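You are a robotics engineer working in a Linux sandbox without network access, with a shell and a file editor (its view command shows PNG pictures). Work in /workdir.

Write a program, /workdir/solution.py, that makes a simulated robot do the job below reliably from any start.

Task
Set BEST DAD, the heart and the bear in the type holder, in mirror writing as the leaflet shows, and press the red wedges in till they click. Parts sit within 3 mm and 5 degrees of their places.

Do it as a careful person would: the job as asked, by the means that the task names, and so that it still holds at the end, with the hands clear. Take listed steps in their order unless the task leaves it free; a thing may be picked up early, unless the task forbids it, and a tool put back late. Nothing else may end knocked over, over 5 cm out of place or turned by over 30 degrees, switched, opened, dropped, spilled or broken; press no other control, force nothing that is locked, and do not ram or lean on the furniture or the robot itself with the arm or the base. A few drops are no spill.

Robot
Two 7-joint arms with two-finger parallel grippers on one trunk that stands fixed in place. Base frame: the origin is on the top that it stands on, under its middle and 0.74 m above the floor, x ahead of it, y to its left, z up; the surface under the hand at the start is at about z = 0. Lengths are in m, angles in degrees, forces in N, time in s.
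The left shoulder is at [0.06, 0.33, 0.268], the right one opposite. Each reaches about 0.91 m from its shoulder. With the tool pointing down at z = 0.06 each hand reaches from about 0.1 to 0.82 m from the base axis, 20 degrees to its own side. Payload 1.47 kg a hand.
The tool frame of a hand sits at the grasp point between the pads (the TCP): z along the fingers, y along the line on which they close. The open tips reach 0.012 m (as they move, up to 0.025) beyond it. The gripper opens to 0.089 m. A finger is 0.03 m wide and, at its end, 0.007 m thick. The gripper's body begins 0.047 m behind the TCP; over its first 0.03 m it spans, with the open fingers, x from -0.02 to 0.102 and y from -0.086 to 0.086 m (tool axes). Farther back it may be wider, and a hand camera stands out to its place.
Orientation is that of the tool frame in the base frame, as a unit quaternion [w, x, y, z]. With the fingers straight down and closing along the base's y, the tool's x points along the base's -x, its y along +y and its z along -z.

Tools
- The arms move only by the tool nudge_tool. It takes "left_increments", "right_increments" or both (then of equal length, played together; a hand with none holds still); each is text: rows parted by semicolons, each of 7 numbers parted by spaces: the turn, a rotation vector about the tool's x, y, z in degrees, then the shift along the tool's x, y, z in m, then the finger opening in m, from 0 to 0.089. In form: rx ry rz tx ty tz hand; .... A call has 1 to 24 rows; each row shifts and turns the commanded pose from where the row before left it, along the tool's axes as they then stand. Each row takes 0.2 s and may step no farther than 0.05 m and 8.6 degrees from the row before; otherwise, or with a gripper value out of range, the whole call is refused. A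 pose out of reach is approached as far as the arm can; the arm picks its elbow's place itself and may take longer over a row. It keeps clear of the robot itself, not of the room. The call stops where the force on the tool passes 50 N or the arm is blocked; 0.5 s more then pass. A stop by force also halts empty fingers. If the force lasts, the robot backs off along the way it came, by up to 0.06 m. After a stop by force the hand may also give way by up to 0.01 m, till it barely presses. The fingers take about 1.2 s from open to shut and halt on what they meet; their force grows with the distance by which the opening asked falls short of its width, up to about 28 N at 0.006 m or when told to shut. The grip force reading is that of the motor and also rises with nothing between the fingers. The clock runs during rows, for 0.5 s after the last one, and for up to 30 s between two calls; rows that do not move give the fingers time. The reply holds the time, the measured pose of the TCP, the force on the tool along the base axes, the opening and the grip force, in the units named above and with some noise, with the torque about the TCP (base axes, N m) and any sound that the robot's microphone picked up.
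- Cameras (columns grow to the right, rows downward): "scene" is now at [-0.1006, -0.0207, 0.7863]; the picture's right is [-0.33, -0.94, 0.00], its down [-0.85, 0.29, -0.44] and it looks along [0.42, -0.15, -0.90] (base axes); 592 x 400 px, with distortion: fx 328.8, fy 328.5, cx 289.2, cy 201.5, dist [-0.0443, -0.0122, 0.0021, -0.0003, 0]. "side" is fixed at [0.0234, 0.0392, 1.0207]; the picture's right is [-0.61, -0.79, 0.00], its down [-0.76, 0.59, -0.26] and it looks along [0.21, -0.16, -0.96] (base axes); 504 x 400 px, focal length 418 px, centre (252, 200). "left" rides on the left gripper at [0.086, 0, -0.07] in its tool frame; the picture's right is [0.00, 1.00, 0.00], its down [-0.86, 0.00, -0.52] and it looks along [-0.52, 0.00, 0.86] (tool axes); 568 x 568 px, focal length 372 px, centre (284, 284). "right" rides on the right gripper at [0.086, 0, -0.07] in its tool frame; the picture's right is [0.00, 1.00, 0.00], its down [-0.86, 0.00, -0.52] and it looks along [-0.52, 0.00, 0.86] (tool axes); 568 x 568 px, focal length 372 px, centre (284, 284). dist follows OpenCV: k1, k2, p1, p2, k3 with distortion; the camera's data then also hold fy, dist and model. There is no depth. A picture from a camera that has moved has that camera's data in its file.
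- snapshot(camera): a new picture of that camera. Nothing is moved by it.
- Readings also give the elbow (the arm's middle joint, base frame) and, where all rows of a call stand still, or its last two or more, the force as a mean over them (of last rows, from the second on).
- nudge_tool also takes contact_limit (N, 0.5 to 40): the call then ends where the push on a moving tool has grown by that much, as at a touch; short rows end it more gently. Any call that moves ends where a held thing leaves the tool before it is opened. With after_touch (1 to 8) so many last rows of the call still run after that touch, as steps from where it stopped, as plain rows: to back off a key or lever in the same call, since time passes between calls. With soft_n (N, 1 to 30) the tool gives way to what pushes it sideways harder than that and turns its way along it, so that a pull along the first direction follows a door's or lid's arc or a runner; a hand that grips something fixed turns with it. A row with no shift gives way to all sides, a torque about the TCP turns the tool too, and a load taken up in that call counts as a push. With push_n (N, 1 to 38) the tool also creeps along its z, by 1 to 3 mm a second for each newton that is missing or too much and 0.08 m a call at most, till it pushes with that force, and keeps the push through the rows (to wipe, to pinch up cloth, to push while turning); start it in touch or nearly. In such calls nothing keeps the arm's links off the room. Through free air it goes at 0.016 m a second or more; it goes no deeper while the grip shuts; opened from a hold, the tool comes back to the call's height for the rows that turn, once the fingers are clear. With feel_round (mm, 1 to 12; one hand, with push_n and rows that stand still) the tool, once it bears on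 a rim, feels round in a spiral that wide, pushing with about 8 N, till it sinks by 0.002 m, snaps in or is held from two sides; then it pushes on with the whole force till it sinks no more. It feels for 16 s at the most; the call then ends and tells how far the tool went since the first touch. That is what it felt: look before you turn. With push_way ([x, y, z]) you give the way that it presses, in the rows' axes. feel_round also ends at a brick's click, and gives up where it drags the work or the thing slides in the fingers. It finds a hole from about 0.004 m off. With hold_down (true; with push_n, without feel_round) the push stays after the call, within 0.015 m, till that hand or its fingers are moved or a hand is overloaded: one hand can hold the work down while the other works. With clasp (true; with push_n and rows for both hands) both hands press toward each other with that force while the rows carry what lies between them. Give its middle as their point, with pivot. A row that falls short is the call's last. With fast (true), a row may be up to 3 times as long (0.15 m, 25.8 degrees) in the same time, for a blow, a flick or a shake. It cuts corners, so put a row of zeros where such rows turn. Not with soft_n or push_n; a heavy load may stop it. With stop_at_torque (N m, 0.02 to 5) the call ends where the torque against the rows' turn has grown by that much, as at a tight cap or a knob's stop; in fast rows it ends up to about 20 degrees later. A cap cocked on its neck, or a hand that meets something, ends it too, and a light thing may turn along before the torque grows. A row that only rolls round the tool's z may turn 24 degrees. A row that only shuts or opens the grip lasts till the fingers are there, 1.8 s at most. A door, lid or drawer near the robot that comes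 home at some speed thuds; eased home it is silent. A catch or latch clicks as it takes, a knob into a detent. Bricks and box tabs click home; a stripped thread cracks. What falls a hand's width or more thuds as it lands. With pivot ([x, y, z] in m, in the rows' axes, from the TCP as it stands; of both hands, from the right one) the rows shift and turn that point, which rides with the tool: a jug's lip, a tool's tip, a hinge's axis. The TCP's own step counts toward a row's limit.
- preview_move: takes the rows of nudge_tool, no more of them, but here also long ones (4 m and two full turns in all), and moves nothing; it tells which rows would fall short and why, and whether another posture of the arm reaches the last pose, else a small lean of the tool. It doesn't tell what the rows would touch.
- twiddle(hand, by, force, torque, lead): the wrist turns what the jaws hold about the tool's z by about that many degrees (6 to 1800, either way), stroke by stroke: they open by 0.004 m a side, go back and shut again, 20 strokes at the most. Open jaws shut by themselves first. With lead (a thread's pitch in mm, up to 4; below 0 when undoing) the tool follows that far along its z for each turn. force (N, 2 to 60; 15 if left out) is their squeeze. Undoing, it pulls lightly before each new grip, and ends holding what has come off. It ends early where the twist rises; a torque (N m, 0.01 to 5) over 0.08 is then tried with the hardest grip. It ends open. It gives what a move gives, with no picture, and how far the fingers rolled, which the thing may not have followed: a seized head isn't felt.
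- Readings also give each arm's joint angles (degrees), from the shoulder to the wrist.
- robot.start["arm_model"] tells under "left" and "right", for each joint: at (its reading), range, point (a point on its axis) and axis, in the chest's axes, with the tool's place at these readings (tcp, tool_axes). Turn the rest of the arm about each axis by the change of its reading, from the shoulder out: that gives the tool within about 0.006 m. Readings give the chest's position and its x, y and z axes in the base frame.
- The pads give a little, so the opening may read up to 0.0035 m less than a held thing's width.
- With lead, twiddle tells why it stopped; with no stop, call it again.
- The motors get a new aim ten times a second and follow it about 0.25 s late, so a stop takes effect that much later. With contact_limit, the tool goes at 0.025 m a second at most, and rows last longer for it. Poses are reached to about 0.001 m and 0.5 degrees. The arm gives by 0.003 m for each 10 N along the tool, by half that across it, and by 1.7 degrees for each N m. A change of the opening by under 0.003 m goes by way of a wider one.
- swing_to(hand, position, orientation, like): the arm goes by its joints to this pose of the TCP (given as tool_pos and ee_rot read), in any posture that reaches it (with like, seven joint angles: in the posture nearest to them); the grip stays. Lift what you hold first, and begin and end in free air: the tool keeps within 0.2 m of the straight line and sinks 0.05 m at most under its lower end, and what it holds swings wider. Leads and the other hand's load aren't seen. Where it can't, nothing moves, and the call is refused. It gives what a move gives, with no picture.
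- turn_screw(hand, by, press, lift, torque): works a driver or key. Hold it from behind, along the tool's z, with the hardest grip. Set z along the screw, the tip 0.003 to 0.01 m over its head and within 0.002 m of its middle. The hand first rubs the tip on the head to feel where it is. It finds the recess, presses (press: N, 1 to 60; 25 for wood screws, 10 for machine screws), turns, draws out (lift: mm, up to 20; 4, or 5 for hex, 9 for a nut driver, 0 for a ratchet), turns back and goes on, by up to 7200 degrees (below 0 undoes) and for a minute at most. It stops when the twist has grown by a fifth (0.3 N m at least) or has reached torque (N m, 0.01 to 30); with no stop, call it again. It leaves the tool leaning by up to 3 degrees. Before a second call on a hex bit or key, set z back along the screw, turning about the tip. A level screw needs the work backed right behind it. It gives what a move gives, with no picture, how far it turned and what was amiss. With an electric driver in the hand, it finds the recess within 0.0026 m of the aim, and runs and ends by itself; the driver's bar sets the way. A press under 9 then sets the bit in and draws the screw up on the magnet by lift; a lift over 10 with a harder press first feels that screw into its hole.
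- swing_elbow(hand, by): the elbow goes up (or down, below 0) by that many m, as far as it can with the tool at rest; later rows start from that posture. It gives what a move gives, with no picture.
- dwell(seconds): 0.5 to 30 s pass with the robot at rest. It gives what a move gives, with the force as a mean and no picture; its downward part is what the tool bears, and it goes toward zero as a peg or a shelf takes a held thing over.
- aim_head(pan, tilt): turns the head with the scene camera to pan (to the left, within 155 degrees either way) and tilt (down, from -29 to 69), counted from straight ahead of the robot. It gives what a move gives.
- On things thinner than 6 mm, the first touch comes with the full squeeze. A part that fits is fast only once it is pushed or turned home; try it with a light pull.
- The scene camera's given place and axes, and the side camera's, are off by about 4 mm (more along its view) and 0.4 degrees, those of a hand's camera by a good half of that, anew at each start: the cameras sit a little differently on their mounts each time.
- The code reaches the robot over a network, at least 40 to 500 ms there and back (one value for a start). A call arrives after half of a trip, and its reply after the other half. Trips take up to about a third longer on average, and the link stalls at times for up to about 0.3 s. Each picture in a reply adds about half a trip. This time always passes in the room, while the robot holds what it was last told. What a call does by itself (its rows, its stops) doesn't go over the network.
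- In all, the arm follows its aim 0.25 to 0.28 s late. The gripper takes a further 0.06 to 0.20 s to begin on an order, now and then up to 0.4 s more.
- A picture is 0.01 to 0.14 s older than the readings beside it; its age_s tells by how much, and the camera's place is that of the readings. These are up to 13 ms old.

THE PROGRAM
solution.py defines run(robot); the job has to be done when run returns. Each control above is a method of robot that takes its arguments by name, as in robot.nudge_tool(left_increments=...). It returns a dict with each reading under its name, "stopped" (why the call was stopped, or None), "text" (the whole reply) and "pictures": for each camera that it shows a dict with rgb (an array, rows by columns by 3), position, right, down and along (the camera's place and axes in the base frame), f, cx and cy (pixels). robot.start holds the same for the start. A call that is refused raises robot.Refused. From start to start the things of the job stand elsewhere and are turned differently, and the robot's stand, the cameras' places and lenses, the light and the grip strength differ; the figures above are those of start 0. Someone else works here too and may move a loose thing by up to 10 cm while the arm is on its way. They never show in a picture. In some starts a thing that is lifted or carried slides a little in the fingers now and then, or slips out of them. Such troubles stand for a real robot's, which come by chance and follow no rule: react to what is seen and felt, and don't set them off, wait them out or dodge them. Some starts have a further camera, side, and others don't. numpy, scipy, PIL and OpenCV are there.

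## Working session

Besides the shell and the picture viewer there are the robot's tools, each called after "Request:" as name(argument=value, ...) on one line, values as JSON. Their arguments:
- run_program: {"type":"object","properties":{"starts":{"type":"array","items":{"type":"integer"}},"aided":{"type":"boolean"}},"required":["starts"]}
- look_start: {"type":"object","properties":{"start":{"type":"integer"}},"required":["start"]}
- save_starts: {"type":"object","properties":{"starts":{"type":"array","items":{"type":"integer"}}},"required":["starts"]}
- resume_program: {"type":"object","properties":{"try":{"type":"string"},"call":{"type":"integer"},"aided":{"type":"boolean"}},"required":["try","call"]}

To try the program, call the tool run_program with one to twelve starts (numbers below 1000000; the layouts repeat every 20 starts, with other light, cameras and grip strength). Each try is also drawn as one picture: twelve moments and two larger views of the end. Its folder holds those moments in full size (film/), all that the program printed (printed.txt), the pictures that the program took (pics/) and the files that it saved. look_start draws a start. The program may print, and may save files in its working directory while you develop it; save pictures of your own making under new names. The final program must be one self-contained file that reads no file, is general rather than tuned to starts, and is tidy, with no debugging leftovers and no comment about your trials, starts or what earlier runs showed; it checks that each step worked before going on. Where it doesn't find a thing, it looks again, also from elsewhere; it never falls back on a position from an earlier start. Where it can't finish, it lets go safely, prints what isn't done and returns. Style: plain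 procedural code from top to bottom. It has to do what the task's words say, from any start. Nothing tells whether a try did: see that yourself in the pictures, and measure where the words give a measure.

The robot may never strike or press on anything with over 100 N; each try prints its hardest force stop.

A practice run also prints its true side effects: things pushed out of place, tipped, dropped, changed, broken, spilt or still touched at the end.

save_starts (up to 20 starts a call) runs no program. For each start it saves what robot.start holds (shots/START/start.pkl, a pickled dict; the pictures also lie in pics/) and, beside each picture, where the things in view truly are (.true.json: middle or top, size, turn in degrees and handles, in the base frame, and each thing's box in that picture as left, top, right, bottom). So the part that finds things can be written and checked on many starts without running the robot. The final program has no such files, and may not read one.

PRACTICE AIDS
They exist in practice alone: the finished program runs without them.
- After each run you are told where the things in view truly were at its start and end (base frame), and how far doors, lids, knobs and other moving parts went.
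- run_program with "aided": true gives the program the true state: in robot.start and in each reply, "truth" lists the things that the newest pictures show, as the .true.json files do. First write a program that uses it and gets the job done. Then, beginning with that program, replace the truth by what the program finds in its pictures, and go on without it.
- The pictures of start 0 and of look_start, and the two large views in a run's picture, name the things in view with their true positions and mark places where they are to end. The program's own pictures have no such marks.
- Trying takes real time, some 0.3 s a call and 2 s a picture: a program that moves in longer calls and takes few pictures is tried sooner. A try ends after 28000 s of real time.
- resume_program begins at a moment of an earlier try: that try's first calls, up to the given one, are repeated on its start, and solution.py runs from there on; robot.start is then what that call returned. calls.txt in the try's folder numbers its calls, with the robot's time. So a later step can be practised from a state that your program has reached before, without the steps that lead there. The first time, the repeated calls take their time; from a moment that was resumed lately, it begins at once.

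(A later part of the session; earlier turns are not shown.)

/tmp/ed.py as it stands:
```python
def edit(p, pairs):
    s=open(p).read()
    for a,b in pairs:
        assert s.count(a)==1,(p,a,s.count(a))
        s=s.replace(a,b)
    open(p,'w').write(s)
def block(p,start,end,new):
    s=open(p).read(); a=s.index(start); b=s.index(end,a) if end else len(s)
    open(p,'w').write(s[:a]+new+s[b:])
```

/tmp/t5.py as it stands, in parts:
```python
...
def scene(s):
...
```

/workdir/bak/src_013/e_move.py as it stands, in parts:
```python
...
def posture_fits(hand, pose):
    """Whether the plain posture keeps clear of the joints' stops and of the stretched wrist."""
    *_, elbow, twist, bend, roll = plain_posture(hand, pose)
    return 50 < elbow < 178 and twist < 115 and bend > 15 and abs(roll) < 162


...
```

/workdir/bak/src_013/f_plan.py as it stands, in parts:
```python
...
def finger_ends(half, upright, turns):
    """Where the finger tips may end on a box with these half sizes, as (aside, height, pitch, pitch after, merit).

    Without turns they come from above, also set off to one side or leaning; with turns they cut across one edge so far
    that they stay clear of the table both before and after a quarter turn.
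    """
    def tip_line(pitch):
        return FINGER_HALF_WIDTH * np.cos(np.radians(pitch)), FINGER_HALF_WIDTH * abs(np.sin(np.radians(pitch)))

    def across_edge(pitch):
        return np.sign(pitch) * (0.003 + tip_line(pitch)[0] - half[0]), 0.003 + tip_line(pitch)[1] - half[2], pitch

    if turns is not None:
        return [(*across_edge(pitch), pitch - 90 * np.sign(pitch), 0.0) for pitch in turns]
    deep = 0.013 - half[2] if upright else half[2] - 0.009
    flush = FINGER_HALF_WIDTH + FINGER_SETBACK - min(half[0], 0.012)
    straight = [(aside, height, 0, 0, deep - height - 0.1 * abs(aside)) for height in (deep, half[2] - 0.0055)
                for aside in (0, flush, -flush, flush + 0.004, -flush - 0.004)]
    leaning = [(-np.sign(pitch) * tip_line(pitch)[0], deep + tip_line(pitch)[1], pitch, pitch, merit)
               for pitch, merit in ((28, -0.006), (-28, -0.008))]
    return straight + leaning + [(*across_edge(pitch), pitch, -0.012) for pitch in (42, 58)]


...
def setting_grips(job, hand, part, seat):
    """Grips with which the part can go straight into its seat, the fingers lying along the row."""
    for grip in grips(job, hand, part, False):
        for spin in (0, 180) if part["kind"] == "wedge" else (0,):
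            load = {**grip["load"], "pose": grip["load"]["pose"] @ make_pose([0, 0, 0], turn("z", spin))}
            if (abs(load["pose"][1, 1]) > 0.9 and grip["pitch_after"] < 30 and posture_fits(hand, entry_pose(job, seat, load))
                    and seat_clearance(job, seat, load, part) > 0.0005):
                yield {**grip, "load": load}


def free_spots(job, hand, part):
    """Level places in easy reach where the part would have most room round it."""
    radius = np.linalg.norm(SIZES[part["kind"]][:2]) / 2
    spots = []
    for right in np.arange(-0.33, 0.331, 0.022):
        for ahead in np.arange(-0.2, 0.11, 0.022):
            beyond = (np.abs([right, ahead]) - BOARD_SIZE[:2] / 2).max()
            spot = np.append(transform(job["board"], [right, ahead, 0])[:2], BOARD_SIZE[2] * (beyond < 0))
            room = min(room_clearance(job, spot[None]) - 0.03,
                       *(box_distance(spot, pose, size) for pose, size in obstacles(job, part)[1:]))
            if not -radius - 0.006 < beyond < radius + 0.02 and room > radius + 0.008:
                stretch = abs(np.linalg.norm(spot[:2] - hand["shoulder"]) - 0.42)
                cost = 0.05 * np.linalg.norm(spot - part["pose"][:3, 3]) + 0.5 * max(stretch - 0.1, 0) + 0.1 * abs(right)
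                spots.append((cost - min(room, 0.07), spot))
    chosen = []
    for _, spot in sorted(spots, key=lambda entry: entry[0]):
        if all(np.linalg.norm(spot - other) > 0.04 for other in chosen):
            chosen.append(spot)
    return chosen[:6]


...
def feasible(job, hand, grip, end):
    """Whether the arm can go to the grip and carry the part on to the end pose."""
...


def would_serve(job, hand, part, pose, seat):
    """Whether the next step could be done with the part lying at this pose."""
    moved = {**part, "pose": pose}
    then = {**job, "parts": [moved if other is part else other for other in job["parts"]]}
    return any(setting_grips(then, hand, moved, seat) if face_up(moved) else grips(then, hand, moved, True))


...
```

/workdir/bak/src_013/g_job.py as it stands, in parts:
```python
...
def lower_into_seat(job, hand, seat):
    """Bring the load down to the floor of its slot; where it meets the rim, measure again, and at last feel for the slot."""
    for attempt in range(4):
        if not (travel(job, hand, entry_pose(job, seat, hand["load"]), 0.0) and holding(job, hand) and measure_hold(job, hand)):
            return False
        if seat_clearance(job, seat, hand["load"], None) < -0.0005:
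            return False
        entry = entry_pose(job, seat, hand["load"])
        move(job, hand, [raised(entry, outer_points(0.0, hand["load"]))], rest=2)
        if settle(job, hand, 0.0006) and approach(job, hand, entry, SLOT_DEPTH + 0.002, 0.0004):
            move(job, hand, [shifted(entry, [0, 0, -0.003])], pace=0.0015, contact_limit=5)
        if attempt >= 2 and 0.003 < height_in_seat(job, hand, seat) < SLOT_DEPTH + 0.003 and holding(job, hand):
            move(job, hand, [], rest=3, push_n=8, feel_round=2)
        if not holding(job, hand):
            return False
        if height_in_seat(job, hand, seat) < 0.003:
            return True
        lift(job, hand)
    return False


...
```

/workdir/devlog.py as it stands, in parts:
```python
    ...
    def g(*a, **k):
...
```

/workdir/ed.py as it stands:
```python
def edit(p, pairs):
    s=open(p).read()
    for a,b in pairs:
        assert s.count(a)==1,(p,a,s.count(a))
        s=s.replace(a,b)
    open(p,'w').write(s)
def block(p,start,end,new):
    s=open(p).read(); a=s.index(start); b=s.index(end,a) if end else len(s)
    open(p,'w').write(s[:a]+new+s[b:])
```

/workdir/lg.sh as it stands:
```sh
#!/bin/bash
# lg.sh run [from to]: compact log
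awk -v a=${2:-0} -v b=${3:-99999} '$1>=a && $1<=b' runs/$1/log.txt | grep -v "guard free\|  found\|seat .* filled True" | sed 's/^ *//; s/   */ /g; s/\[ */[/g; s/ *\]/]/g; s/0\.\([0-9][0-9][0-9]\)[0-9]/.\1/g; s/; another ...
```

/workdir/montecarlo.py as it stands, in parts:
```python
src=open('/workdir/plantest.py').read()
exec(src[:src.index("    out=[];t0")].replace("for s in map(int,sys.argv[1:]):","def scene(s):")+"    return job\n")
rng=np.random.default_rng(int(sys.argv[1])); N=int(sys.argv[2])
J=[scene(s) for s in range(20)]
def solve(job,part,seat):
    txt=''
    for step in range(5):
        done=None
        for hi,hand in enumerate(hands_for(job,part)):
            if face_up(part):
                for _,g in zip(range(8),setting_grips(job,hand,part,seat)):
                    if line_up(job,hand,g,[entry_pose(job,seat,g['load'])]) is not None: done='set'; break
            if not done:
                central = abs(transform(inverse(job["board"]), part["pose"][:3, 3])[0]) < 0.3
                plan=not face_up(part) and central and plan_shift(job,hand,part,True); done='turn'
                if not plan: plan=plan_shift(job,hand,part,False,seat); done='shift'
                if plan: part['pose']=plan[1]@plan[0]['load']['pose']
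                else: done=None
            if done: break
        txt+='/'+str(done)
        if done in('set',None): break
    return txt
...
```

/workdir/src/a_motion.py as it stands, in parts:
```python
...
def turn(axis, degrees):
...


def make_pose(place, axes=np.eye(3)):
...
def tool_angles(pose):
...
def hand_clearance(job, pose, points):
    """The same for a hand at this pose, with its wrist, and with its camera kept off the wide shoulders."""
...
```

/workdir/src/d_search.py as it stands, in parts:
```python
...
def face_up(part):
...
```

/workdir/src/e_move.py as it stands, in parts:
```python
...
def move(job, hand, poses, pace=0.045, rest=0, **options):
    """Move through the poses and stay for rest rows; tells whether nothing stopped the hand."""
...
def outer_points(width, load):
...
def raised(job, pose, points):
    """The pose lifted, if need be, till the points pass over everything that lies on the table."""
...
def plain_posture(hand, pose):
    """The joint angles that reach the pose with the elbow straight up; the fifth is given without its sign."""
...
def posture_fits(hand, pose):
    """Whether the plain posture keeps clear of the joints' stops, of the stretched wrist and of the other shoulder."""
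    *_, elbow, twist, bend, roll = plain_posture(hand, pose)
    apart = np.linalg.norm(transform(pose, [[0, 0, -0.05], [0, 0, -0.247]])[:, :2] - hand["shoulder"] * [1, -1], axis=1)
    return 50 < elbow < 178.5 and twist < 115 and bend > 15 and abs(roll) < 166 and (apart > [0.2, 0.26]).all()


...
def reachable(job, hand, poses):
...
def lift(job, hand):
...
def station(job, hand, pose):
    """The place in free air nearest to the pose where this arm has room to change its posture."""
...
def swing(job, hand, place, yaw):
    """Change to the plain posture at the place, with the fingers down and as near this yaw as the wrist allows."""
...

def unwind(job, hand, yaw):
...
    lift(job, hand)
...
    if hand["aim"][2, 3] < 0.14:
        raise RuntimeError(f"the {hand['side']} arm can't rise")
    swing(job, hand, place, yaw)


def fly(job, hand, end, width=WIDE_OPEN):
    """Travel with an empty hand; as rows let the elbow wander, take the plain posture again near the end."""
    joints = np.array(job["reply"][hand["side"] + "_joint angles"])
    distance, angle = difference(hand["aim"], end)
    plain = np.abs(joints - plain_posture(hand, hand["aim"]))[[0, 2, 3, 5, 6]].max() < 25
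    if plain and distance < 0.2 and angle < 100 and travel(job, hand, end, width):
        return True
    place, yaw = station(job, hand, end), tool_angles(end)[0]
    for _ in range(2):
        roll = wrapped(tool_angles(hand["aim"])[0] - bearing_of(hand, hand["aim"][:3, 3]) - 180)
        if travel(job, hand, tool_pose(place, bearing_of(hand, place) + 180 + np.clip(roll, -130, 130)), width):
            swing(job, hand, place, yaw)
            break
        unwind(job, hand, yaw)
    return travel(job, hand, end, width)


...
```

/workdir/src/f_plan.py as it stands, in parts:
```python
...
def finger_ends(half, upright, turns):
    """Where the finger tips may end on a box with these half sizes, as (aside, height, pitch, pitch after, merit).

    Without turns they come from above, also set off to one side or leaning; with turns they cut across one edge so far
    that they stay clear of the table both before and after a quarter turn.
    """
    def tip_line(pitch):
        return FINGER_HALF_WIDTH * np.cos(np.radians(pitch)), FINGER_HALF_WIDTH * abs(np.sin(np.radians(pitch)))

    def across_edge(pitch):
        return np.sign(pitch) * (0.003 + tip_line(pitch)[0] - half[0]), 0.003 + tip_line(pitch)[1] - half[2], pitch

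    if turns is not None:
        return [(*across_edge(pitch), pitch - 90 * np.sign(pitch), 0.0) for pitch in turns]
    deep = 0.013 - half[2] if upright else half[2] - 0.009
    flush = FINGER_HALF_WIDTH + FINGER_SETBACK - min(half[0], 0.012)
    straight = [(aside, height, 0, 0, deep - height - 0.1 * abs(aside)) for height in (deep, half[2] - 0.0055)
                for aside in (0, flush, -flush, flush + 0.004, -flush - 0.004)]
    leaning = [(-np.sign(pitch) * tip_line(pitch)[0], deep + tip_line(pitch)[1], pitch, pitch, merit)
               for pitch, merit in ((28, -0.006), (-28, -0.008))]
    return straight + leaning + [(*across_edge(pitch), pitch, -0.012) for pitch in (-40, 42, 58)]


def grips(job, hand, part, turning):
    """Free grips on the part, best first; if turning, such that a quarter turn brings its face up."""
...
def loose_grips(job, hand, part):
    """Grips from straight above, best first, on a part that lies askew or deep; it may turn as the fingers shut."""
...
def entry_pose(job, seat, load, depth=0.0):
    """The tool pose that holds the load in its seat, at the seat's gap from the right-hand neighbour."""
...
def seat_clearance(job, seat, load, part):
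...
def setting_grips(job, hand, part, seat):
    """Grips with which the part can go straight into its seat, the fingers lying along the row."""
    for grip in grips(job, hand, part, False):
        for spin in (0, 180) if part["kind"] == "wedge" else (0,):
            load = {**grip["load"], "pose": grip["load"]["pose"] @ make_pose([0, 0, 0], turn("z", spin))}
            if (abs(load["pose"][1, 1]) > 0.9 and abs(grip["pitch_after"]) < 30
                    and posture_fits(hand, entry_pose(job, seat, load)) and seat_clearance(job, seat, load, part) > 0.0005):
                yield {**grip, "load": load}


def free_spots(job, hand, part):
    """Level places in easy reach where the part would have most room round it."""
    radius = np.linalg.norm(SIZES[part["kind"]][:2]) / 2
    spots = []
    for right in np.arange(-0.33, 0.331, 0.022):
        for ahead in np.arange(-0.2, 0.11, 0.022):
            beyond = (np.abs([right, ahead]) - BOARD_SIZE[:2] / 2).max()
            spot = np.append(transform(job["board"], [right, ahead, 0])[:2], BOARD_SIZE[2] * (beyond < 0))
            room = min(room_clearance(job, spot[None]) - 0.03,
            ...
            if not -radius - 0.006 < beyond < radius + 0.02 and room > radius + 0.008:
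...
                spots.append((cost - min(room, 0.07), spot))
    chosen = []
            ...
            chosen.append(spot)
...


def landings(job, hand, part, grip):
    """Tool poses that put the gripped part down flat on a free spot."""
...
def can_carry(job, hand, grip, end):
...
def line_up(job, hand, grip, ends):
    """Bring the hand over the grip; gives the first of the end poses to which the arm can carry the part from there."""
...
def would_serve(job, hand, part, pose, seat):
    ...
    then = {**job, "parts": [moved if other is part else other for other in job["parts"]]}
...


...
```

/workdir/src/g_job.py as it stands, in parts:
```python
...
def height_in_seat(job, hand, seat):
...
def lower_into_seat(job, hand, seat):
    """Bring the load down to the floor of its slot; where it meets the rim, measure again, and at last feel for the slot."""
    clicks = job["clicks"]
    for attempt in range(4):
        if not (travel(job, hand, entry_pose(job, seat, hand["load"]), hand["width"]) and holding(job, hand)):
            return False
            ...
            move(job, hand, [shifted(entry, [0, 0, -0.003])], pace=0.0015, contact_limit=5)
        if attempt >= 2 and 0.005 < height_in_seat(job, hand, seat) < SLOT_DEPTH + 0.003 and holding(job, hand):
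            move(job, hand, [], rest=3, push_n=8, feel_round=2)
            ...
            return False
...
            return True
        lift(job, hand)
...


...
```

```bash
cd /workdir && python - <<'E'
from ed import *
block('src/e_move.py','def unwind(','def fly(','''def unwind(job, hand, yaw):
    """Go to the nearest station, rising first if the arm can, and take the plain posture there."""
    lift(job, hand)
    aim, place = hand["aim"], station(job, hand, hand["aim"])
    corners = ([*aim[:2, 3], max(aim[2, 3], 0.16)], [*place[:2], aim[2, 3]])
    ways = [[make_pose(stop, aim[:3, :3]) for stop in (corner, place)] for corner in corners]
    move(job, hand, next((way for way in ways if reachable(job, hand, way)), ways[0]), rest=1)
    if hand["aim"][2, 3] < 0.14:
        raise RuntimeError(f"the {hand['side']} arm can't rise")
    swing(job, hand, place, yaw)


''')
edit('src/e_move.py',[('50 < elbow < 178 and twist < 115 and bend > 15 and abs(roll) < 162','50 < elbow < 178.5 and twist < 115 and bend > 15 and abs(roll) < 166')])
edit('src/f_plan.py',[('for pitch in (42, 58)]','for pitch in (-40, 42, 58)]'),
('grip["pitch_after"] < 30','abs(grip["pitch_after"]) < 30'),
('''                stretch = abs(np.linalg.norm(spot[:2] - hand["shoulder"]) - 0.42)
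                cost = 0.05 * np.linalg.norm(spot - part["pose"][:3, 3]) + 0.5 * max(stretch - 0.1, 0) + 0.1 * abs(right)
''','''                own, other = (np.linalg.norm(spot[:2] - hand["shoulder"] * [1, sign]) for sign in (1, -1))
                strain = max(abs(own - 0.42) - 0.1, 0) + max(0.33 - other, 0)
                cost = 0.05 * np.linalg.norm(spot - part["pose"][:3, 3]) + 0.7 * strain + 0.1 * abs(right)
'''),
('''    return any(setting_grips(then, hand, moved, seat) if face_up(moved) else grips(then, hand, moved, True))''',
'''    if not face_up(moved):
        return bool(grips(then, hand, moved, True))
    return any(can_carry(then, hand, grip, entry_pose(then, seat, grip["load"]))
               for grip in islice(setting_grips(then, hand, moved, seat), 2))'''),
])
edit('src/g_job.py',[('''    for attempt in range(4):
        if not (travel''','''    clicks = job["clicks"]
    for attempt in range(4):
        if not (travel'''),
('''        if height_in_seat(job, hand, seat) < 0.003:
''','''        if height_in_seat(job, hand, seat) < 0.005 or job["clicks"] > clicks:
'''),
('if attempt >= 2 and 0.003 < height_in_seat','if attempt >= 2 and 0.005 < height_in_seat'),
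])
s=open('/tmp/t8.py').read()
s=s.replace("src=open('/tmp/t5.py').read(); exec(src[:src.index(\"if __name__\")])","""src=open('/workdir/plantest.py').read()
exec(src[:src.index("    out=[];t0")].replace("for s in map(int,sys.argv[1:]):","def scene(s):")+"    return job\\n")""")
s=s.replace("if feasible(job,hand,g,entry_pose(job,seat,g['load']))","if line_up(job,hand,g,[entry_pose(job,seat,g['load'])]) is not None")
open('montecarlo.py','w').write(s)
E
(python plantest.py 0 1 2 3 4 5 6 7 8 9 > /tmp/o1 2>&1 &  python plantest.py 10 11 12 13 14 15 16 17 18 19 > /tmp/o2 2>&1; wait); cat /tmp/o1 /tmp/o2
```

```text
0 ['B/set2@[ 0.14 -0.23]', 'E/turn', 'A/shift', 'heart/shift'] 3.2s
1 ['B/shift', 'T/shift2@[0.16 0.02]', 'A/shift', 'heart/shift'] 4.1s
2 ['T/shift/turn', 'A/shift', 'D/shift', 'heart/shift/turn'] 7.4s
3 ['E/shift2/turn@[ 0.36 -0.08]', 'T/turn', 'D/shift', 'heart/shift', 'bear/shift'] 6.1s
4 ['B/shift', 'A/shift', 'D/shift2@[ 0.34 -0.18]', 'heart/shift'] 4.7s
5 ['B/shift/turn', 'S/shift', 'A/shift', 'heart/shift', 'wedge/shift/turn'] 4.3s
6 ['T/shift2/turn@[0.34 0.18]', 'A/shift', 'heart/shift', 'wedge/shift', 'wedge/turn'] 4.3s
7 ['B/shift', 'E/shift', 'D/shift', 'heart/shift', 'wedge/shift', 'wedge/set2@[0.17 0.12]'] 37.2s
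8 ['B/shift/turn', 'S/shift/turn', 'D/shift', 'A/shift', 'heart/shift', 'wedge/shift', 'wedge/set2@[0.18 0.2 ]', 'wedge/set2@[0.19 0.15]'] 38.1s
9 ['E/shift', 'heart/shift', 'bear/shift', 'wedge/shift', 'wedge/set2@[0.19 0.02]'] 32.2s
10 ['E/shift2@[0.38 0.39]', 'S/shift', 'T/set2@[0.17 0.2 ]', 'D/shift', 'heart/shift', 'wedge/turn'] 5.5s
11 ['T/shift/turn', 'D/shift2@[0.34 0.18]'] 2.7s
12 ['B/None2@[ 0.06 -0.06]', 'E/shift', 'D/set2@[ 0.08 -0.16]', 'A/shift', 'wedge/set2@[0.06 0.1 ]', 'wedge/None2@[ 0.19 -0.28]', 'wedge/shift'] 43.2s
13 ['B/shift', 'T/shift/turn', 'A/shift', 'bear/shift'] 3.6s
14 ['T/shift', 'wedge/set2@[0.19 0.27]', 'wedge/shift'] 2.3s
15 ['B/shift', 'S/shift', 'T/shift/turn', 'wedge/set2@[0.16 0.21]', 'wedge/shift2/turn@[0.16 0.01]'] 9.4s
16 ['B/shift', 'S/shift/turn', 'T/turn/shift', 'A/shift/shift/turn', 'heart/shift', 'bear/shift', 'wedge/shift2@[0.33 0.15]', 'wedge/set2@[0.12 0.22]'] 40.7s
17 ['E/shift', 'T/shift', 'A/set2@[0.16 0.33]', 'D/shift', 'heart/shift', 'wedge/shift', 'wedge/shift/turn'] 4.5s
18 ['B/shift/turn', 'T/shift', 'wedge/set2@[ 0.15 -0.24]'] 2.8s
19 ['A/shift', 'D/turn'] 2.1s
```

```bash
cd /workdir && cat > /tmp/t11.py <<'E'
src=open('/workdir/plantest.py').read()
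exec(src[:src.index("    out=[];t0")].replace("for s in map(int,sys.argv[1:]):","def mk(s):")+"    return job\n")
for s,at in ((12,(.06,-.06)),(12,(.19,-.28))):
    job=mk(s); part=min(job['parts'],key=lambda p:np.linalg.norm(p['pose'][:2,3]-at))
    job['parts']=[part]
    for h in job['hands'].values():
        for g in grips(job,h,part,False)+list(islice(loose_grips(job,h,part),3)):
            pts=outer_points(g['load']['span'],g['load']); up=raised(job,g['tool'],pts)
            L=list(islice(landings(job,h,part,g),30))
            print(h['side'],np.round(tool_angles(g['tool'])),np.round(plain_posture(h,g['tool'])[3:]),'up %.0f'%(1000*(up-g['tool'])[2,3]),np.round(plain_posture(h,up)[3:]),'cl %.1f'%(1000*hand_clearance(job,up,pts)),'fly',fly(job,h,g['tool'],g['width']),len(L),sum(can_carry(job,h,g,e) for e in L[:6]))
E
python /tmp/t11.py; grep -A6 "advance B" runs/013_start52/log.txt | cut -c1-150 | head -12;  grep -A6 "advance wedge.*0.1[89].* -0.28" runs/013_start52/log.txt | cut -c1-150 | head -12
```

```text
left [120.   0.  -0.] [144.   0.  26.  29.] up 47 [143.   0.  35.  29.] cl 11.6 fly True 30 6
left [120.   0.  -0.] [144.   0.  27.  29.] up 47 [143.   0.  35.  29.] cl 13.6 fly True 30 6
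left [120.   0.  -0.] [144.   0.  27.  29.] up 47 [143.   0.  36.  29.] cl 14.9 fly True 30 6
right [-47.  42.  -0.] [ 175.   93.   38. -154.] up 47 [ 180.   73.   40. -130.] cl 12.3 fly False 19 0
right [133. -40.  -0.] [175.  92.  35.  29.] up 47 [180.  71.  38.  54.] cl 12.3 fly False 21 0
right [-47.  42.  -0.] [ 175.   93.   38. -154.] up 47 [ 180.   73.   40. -130.] cl 12.3 fly False 19 0
right [133. -40.  -0.] [175.  92.  35.  29.] up 47 [180.  71.  38.  54.] cl 12.3 fly False 21 0
right [105.   0.  -0.] [171.   0.  21. 164.] up 47 [170.   0.  36. 164.] cl 11.8 fly True 30 6
right [105.   0.  -0.] [171.   0.  22. 164.] up 47 [170.   0.  36. 164.] cl 13.5 fly True 30 6
right [120.   0.  -0.] [171.   0.  21. 149.] up 47 [170.   0.  35. 149.] cl 11.6 fly True 30 6
right [-171.  -28.   -0.] [171.   3.  59.   4.] up 38 [168.   3.  69.   4.] cl 55.3 fly True 30 6
right [-81.  42.  -0.] [ 177.   35.   59. -162.] up 38 [ 177.   29.   71. -155.] cl 12.4 fly True 22 5
right [-171.  -40.   -0.] [157.   4.  64.   2.] up 38 [156.   3.  72.   3.] cl 49.8 fly True 20 6
right [ 99. -40.   0.] [178.  34.  58.  20.] up 38 [178.  29.  70.  27.] cl 17.9 fly True 19 6
right [99. 42. -0.] [169.  28.  60. 166.] up 38 [169.  24.  70. 161.] cl 13.5 fly True 22 1
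right [-81.  42.  -0.] [ 177.   35.   59. -162.] up 38 [ 177.   29.   71. -155.] cl 12.4 fly True 23 5
right [-171.  -40.   -0.] [157.   4.  64.   2.] up 38 [156.   3.  72.   3.] cl 49.8 fly True 20 6
right [ 99. -40.   0.] [178.  34.  58.  20.] up 38 [178.  29.  70.  27.] cl 17.9 fly True 20 6
right [99. 42. -0.] [169.  28.  60. 166.] up 38 [169.  24.  70. 161.] cl 13.5 fly True 23 1
 106.2  advance B left B +z0 (0.0583 -0.0586 0.0108) yaw -46.6 sc 183 sh 0.62 lead 63
 145.2    read pic 15 1 B +z0 (0.0585 -0.0570 0.0112) yaw -46.6 sc 78 sh 0.65 lead 22
 155.6   pick True (0.0575 -0.0560 0.0428 | 133 -28 -0) open 0.034 w 0.022 in hand [16.1 -0.  27.3]
 158.5    hold True pic 16 [0.2 0.4 0. ][ 0.  -0.   0.1] free [2.  0.7 1.1][0.5 1.7 0.2] holder [-0.7  0.5] -89.24 sh [0.57 0.62 0.76]
 167.7      settle True [0.6 0.1] -> 0.5 calls 3
 170.9      guard STOP off [-0.2  0.1  4. ] F [-0.4, -0.2, 0.6] w 0.022 
 170.9   lowered True height 1.0
 706.6  advance wedge left wedge +z0 (0.1930 -0.2841 0.0184) yaw 7.4 sc 133 sh 0.54 lead 73
 729.9      unreachable left (0.1930 -0.2841 0.0834 | -173 0 -0) row 1: the arm would meet the other arm; short by 0.039 m and 0.0 degrees; no clear p
 729.9      unreachable left (0.1930 -0.2841 0.0834 | -173 0 -0) row 2: the arm would meet the other arm; short by 0.039 m and 0.0 degrees; no clear p
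 729.9      unreachable left (0.1930 -0.2841 0.0834 | -173 0 -0) row 1: the arm would meet the other arm; short by 0.063 m and 0.0 degrees; no clear p
 729.9      no travel left (0.2900 -0.1199 0.1600 | -173 0 -0) (0.1930 -0.2841 0.0834 | -173 0 -0)
 734.9      unreachable left (0.1930 -0.2841 0.0834 | 157 0 -0) row 1: the arm would meet the other arm; short by 0.039 m and 0.0 degrees; no clear po
 734.9      unreachable left (0.1930 -0.2841 0.0834 | 157 0 -0) row 2: the arm would meet the other arm; short by 0.039 m and 0.0 degrees; no clear po
```

```bash
cd /workdir && cat > /tmp/t11.py <<'E'
src=open('/workdir/plantest.py').read()
exec(src[:src.index("    out=[];t0")].replace("for s in map(int,sys.argv[1:]):","def mk(s):")+"    return job\n")
job=mk(12); part=min(job['parts'],key=lambda p:np.linalg.norm(p['pose'][:2,3]-(.19,-.28)))
job['parts']=[part]
for s in job['seats'][:10]: s['filled']=True
seat=job['seats'][10]
for h in job['hands'].values():
    moved=dict(part,pose=make_pose([.3,-.2,.019],turn('z',20)))
    then=dict(job,parts=[moved])
    for g in islice(setting_grips(then,h,moved,seat),6):
        e=entry_pose(then,seat,g['load']); pts=outer_points(g['load']['span'],g['load']); up=raised(then,e,pts)
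        t=time.time(); ok=can_carry(then,h,g,e)
        print(h['side'],np.round(tool_angles(g['tool'])),np.round(tool_angles(e)),np.round(plain_posture(h,e)[3:]),np.round(plain_posture(h,up)[3:]),posture_fits(h,up),'cl %.1f'%(1000*hand_clearance(job,up,pts)),ok,time.time()-t)
E
python /tmp/t11.py
```

```text
(no output)
```

```bash
cd /workdir && cat >> /tmp/t11.py <<'E'
    for g in grips(then,h,moved,False)[:40]:
        for spin in (0,180):
            load = {**g["load"], "pose": g["load"]["pose"] @ make_pose([0, 0, 0], turn("z", spin))}
            if abs(load['pose'][1,1])>.9 and h['side']=='right':
                e=entry_pose(then,seat,load); print(np.round(tool_angles(e)),np.round(load['pose'][:3,3]*1000,1),posture_fits(h,e),'%.1f'%(1000*seat_clearance(then,seat,load,moved)))
print(job['holder'], job['leaflet'][:3,3])
E
python /tmp/t11.py | sort | uniq | head -50; ./lg.sh 013_start52 700 900 | grep "pick\|advance\|lowered" | cut -c1-120
```

```text
 [ 0.    0.    0.    1.  ]] [ 0.38 -0.05  0.  ]
 [-0.    0.    1.    0.02]
 [-1.    0.   -0.   -0.05]
[-90.   0.  -0.] [ 0.   0.  28.3] True -0.0
[-90.   0.  -0.] [ 0.   0.  29.8] True -0.0
[-90.   0.  -0.] [ 8.5 -0.  28.3] True -0.0
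[-90.   0.  -0.] [ 8.5 -0.  29.8] True -0.0
[-90.   0.  -0.] [-12.5  -0.   28.3] True -6.0
[-90.   0.  -0.] [-12.5  -0.   29.8] True -6.0
[-90.   0.  -0.] [-8.5  0.  28.3] True -2.0
[-90.   0.  -0.] [-8.5  0.  29.8] True -2.0
[-90.   0.  -0.] [12.5  0.  28.3] True -0.0
[-90.   0.  -0.] [12.5  0.  29.8] True -0.0
[90.  0. -0.] [ 0.   0.  28.3] True -0.0
[90.  0. -0.] [ 0.   0.  29.8] True -0.0
[90.  0. -0.] [ 8.5 -0.  28.3] True -2.0
[90.  0. -0.] [ 8.5 -0.  29.8] True -2.0
[90.  0. -0.] [-12.5  -0.   28.3] True -0.0
[90.  0. -0.] [-12.5  -0.   29.8] True -0.0
[90.  0. -0.] [-8.5  0.  28.3] True -0.0
[90.  0. -0.] [-8.5  0.  29.8] True -0.0
[90.  0. -0.] [12.5  0.  28.3] True -6.0
[90.  0. -0.] [12.5  0.  29.8] True -6.0
[[ 0.    1.    0.    0.22]
704.0 lowered True height -0.2
706.6 advance wedge left wedge +z0 (.193 -.284 .018) yaw 7.4 sc 133 sh 0.54 lead 73
797.8 pick True (.188 -.284 .051 | -171 -28 0) open 0.034 w .022 in hand [16.4 0. 27.9]
811.4 lowered True height 0.2
814.0 advance wedge right wedge +z0 (.060 .095 .010) yaw 24.2 sc 124 sh 0.51 lead 56
847.9 pick True (.068 .103 .037 | -156 -0 -0) open 0.034 w .022 in hand [-8.5 0. 28.3]
882.7 lowered True height -0.3
898.2 end calls 385 previews 224 pics 51 cpu 62 {'fit_pose': 6, 'read_part': 46, 'find_parts': 42, 'advance': 16, 'fill_
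```

```bash
cd /workdir && wc -l src/*.py && cat build.sh
```

```text
  139 src/a_motion.py
  122 src/b_models.py
  144 src/c_vision.py
  302 src/d_search.py
  245 src/e_move.py
  211 src/f_plan.py
  464 src/g_job.py
 1627 total
#!/bin/bash
# build.sh [final]: concatenates src/*.py into solution.py (with logging unless 'final')
cd /workdir; cat src/[a-g]_*.py > solution.py; [ "$1" = final ] || cat devlog.py >> solution.py; python -m py_compile solution.py && wc -l solution.py
```

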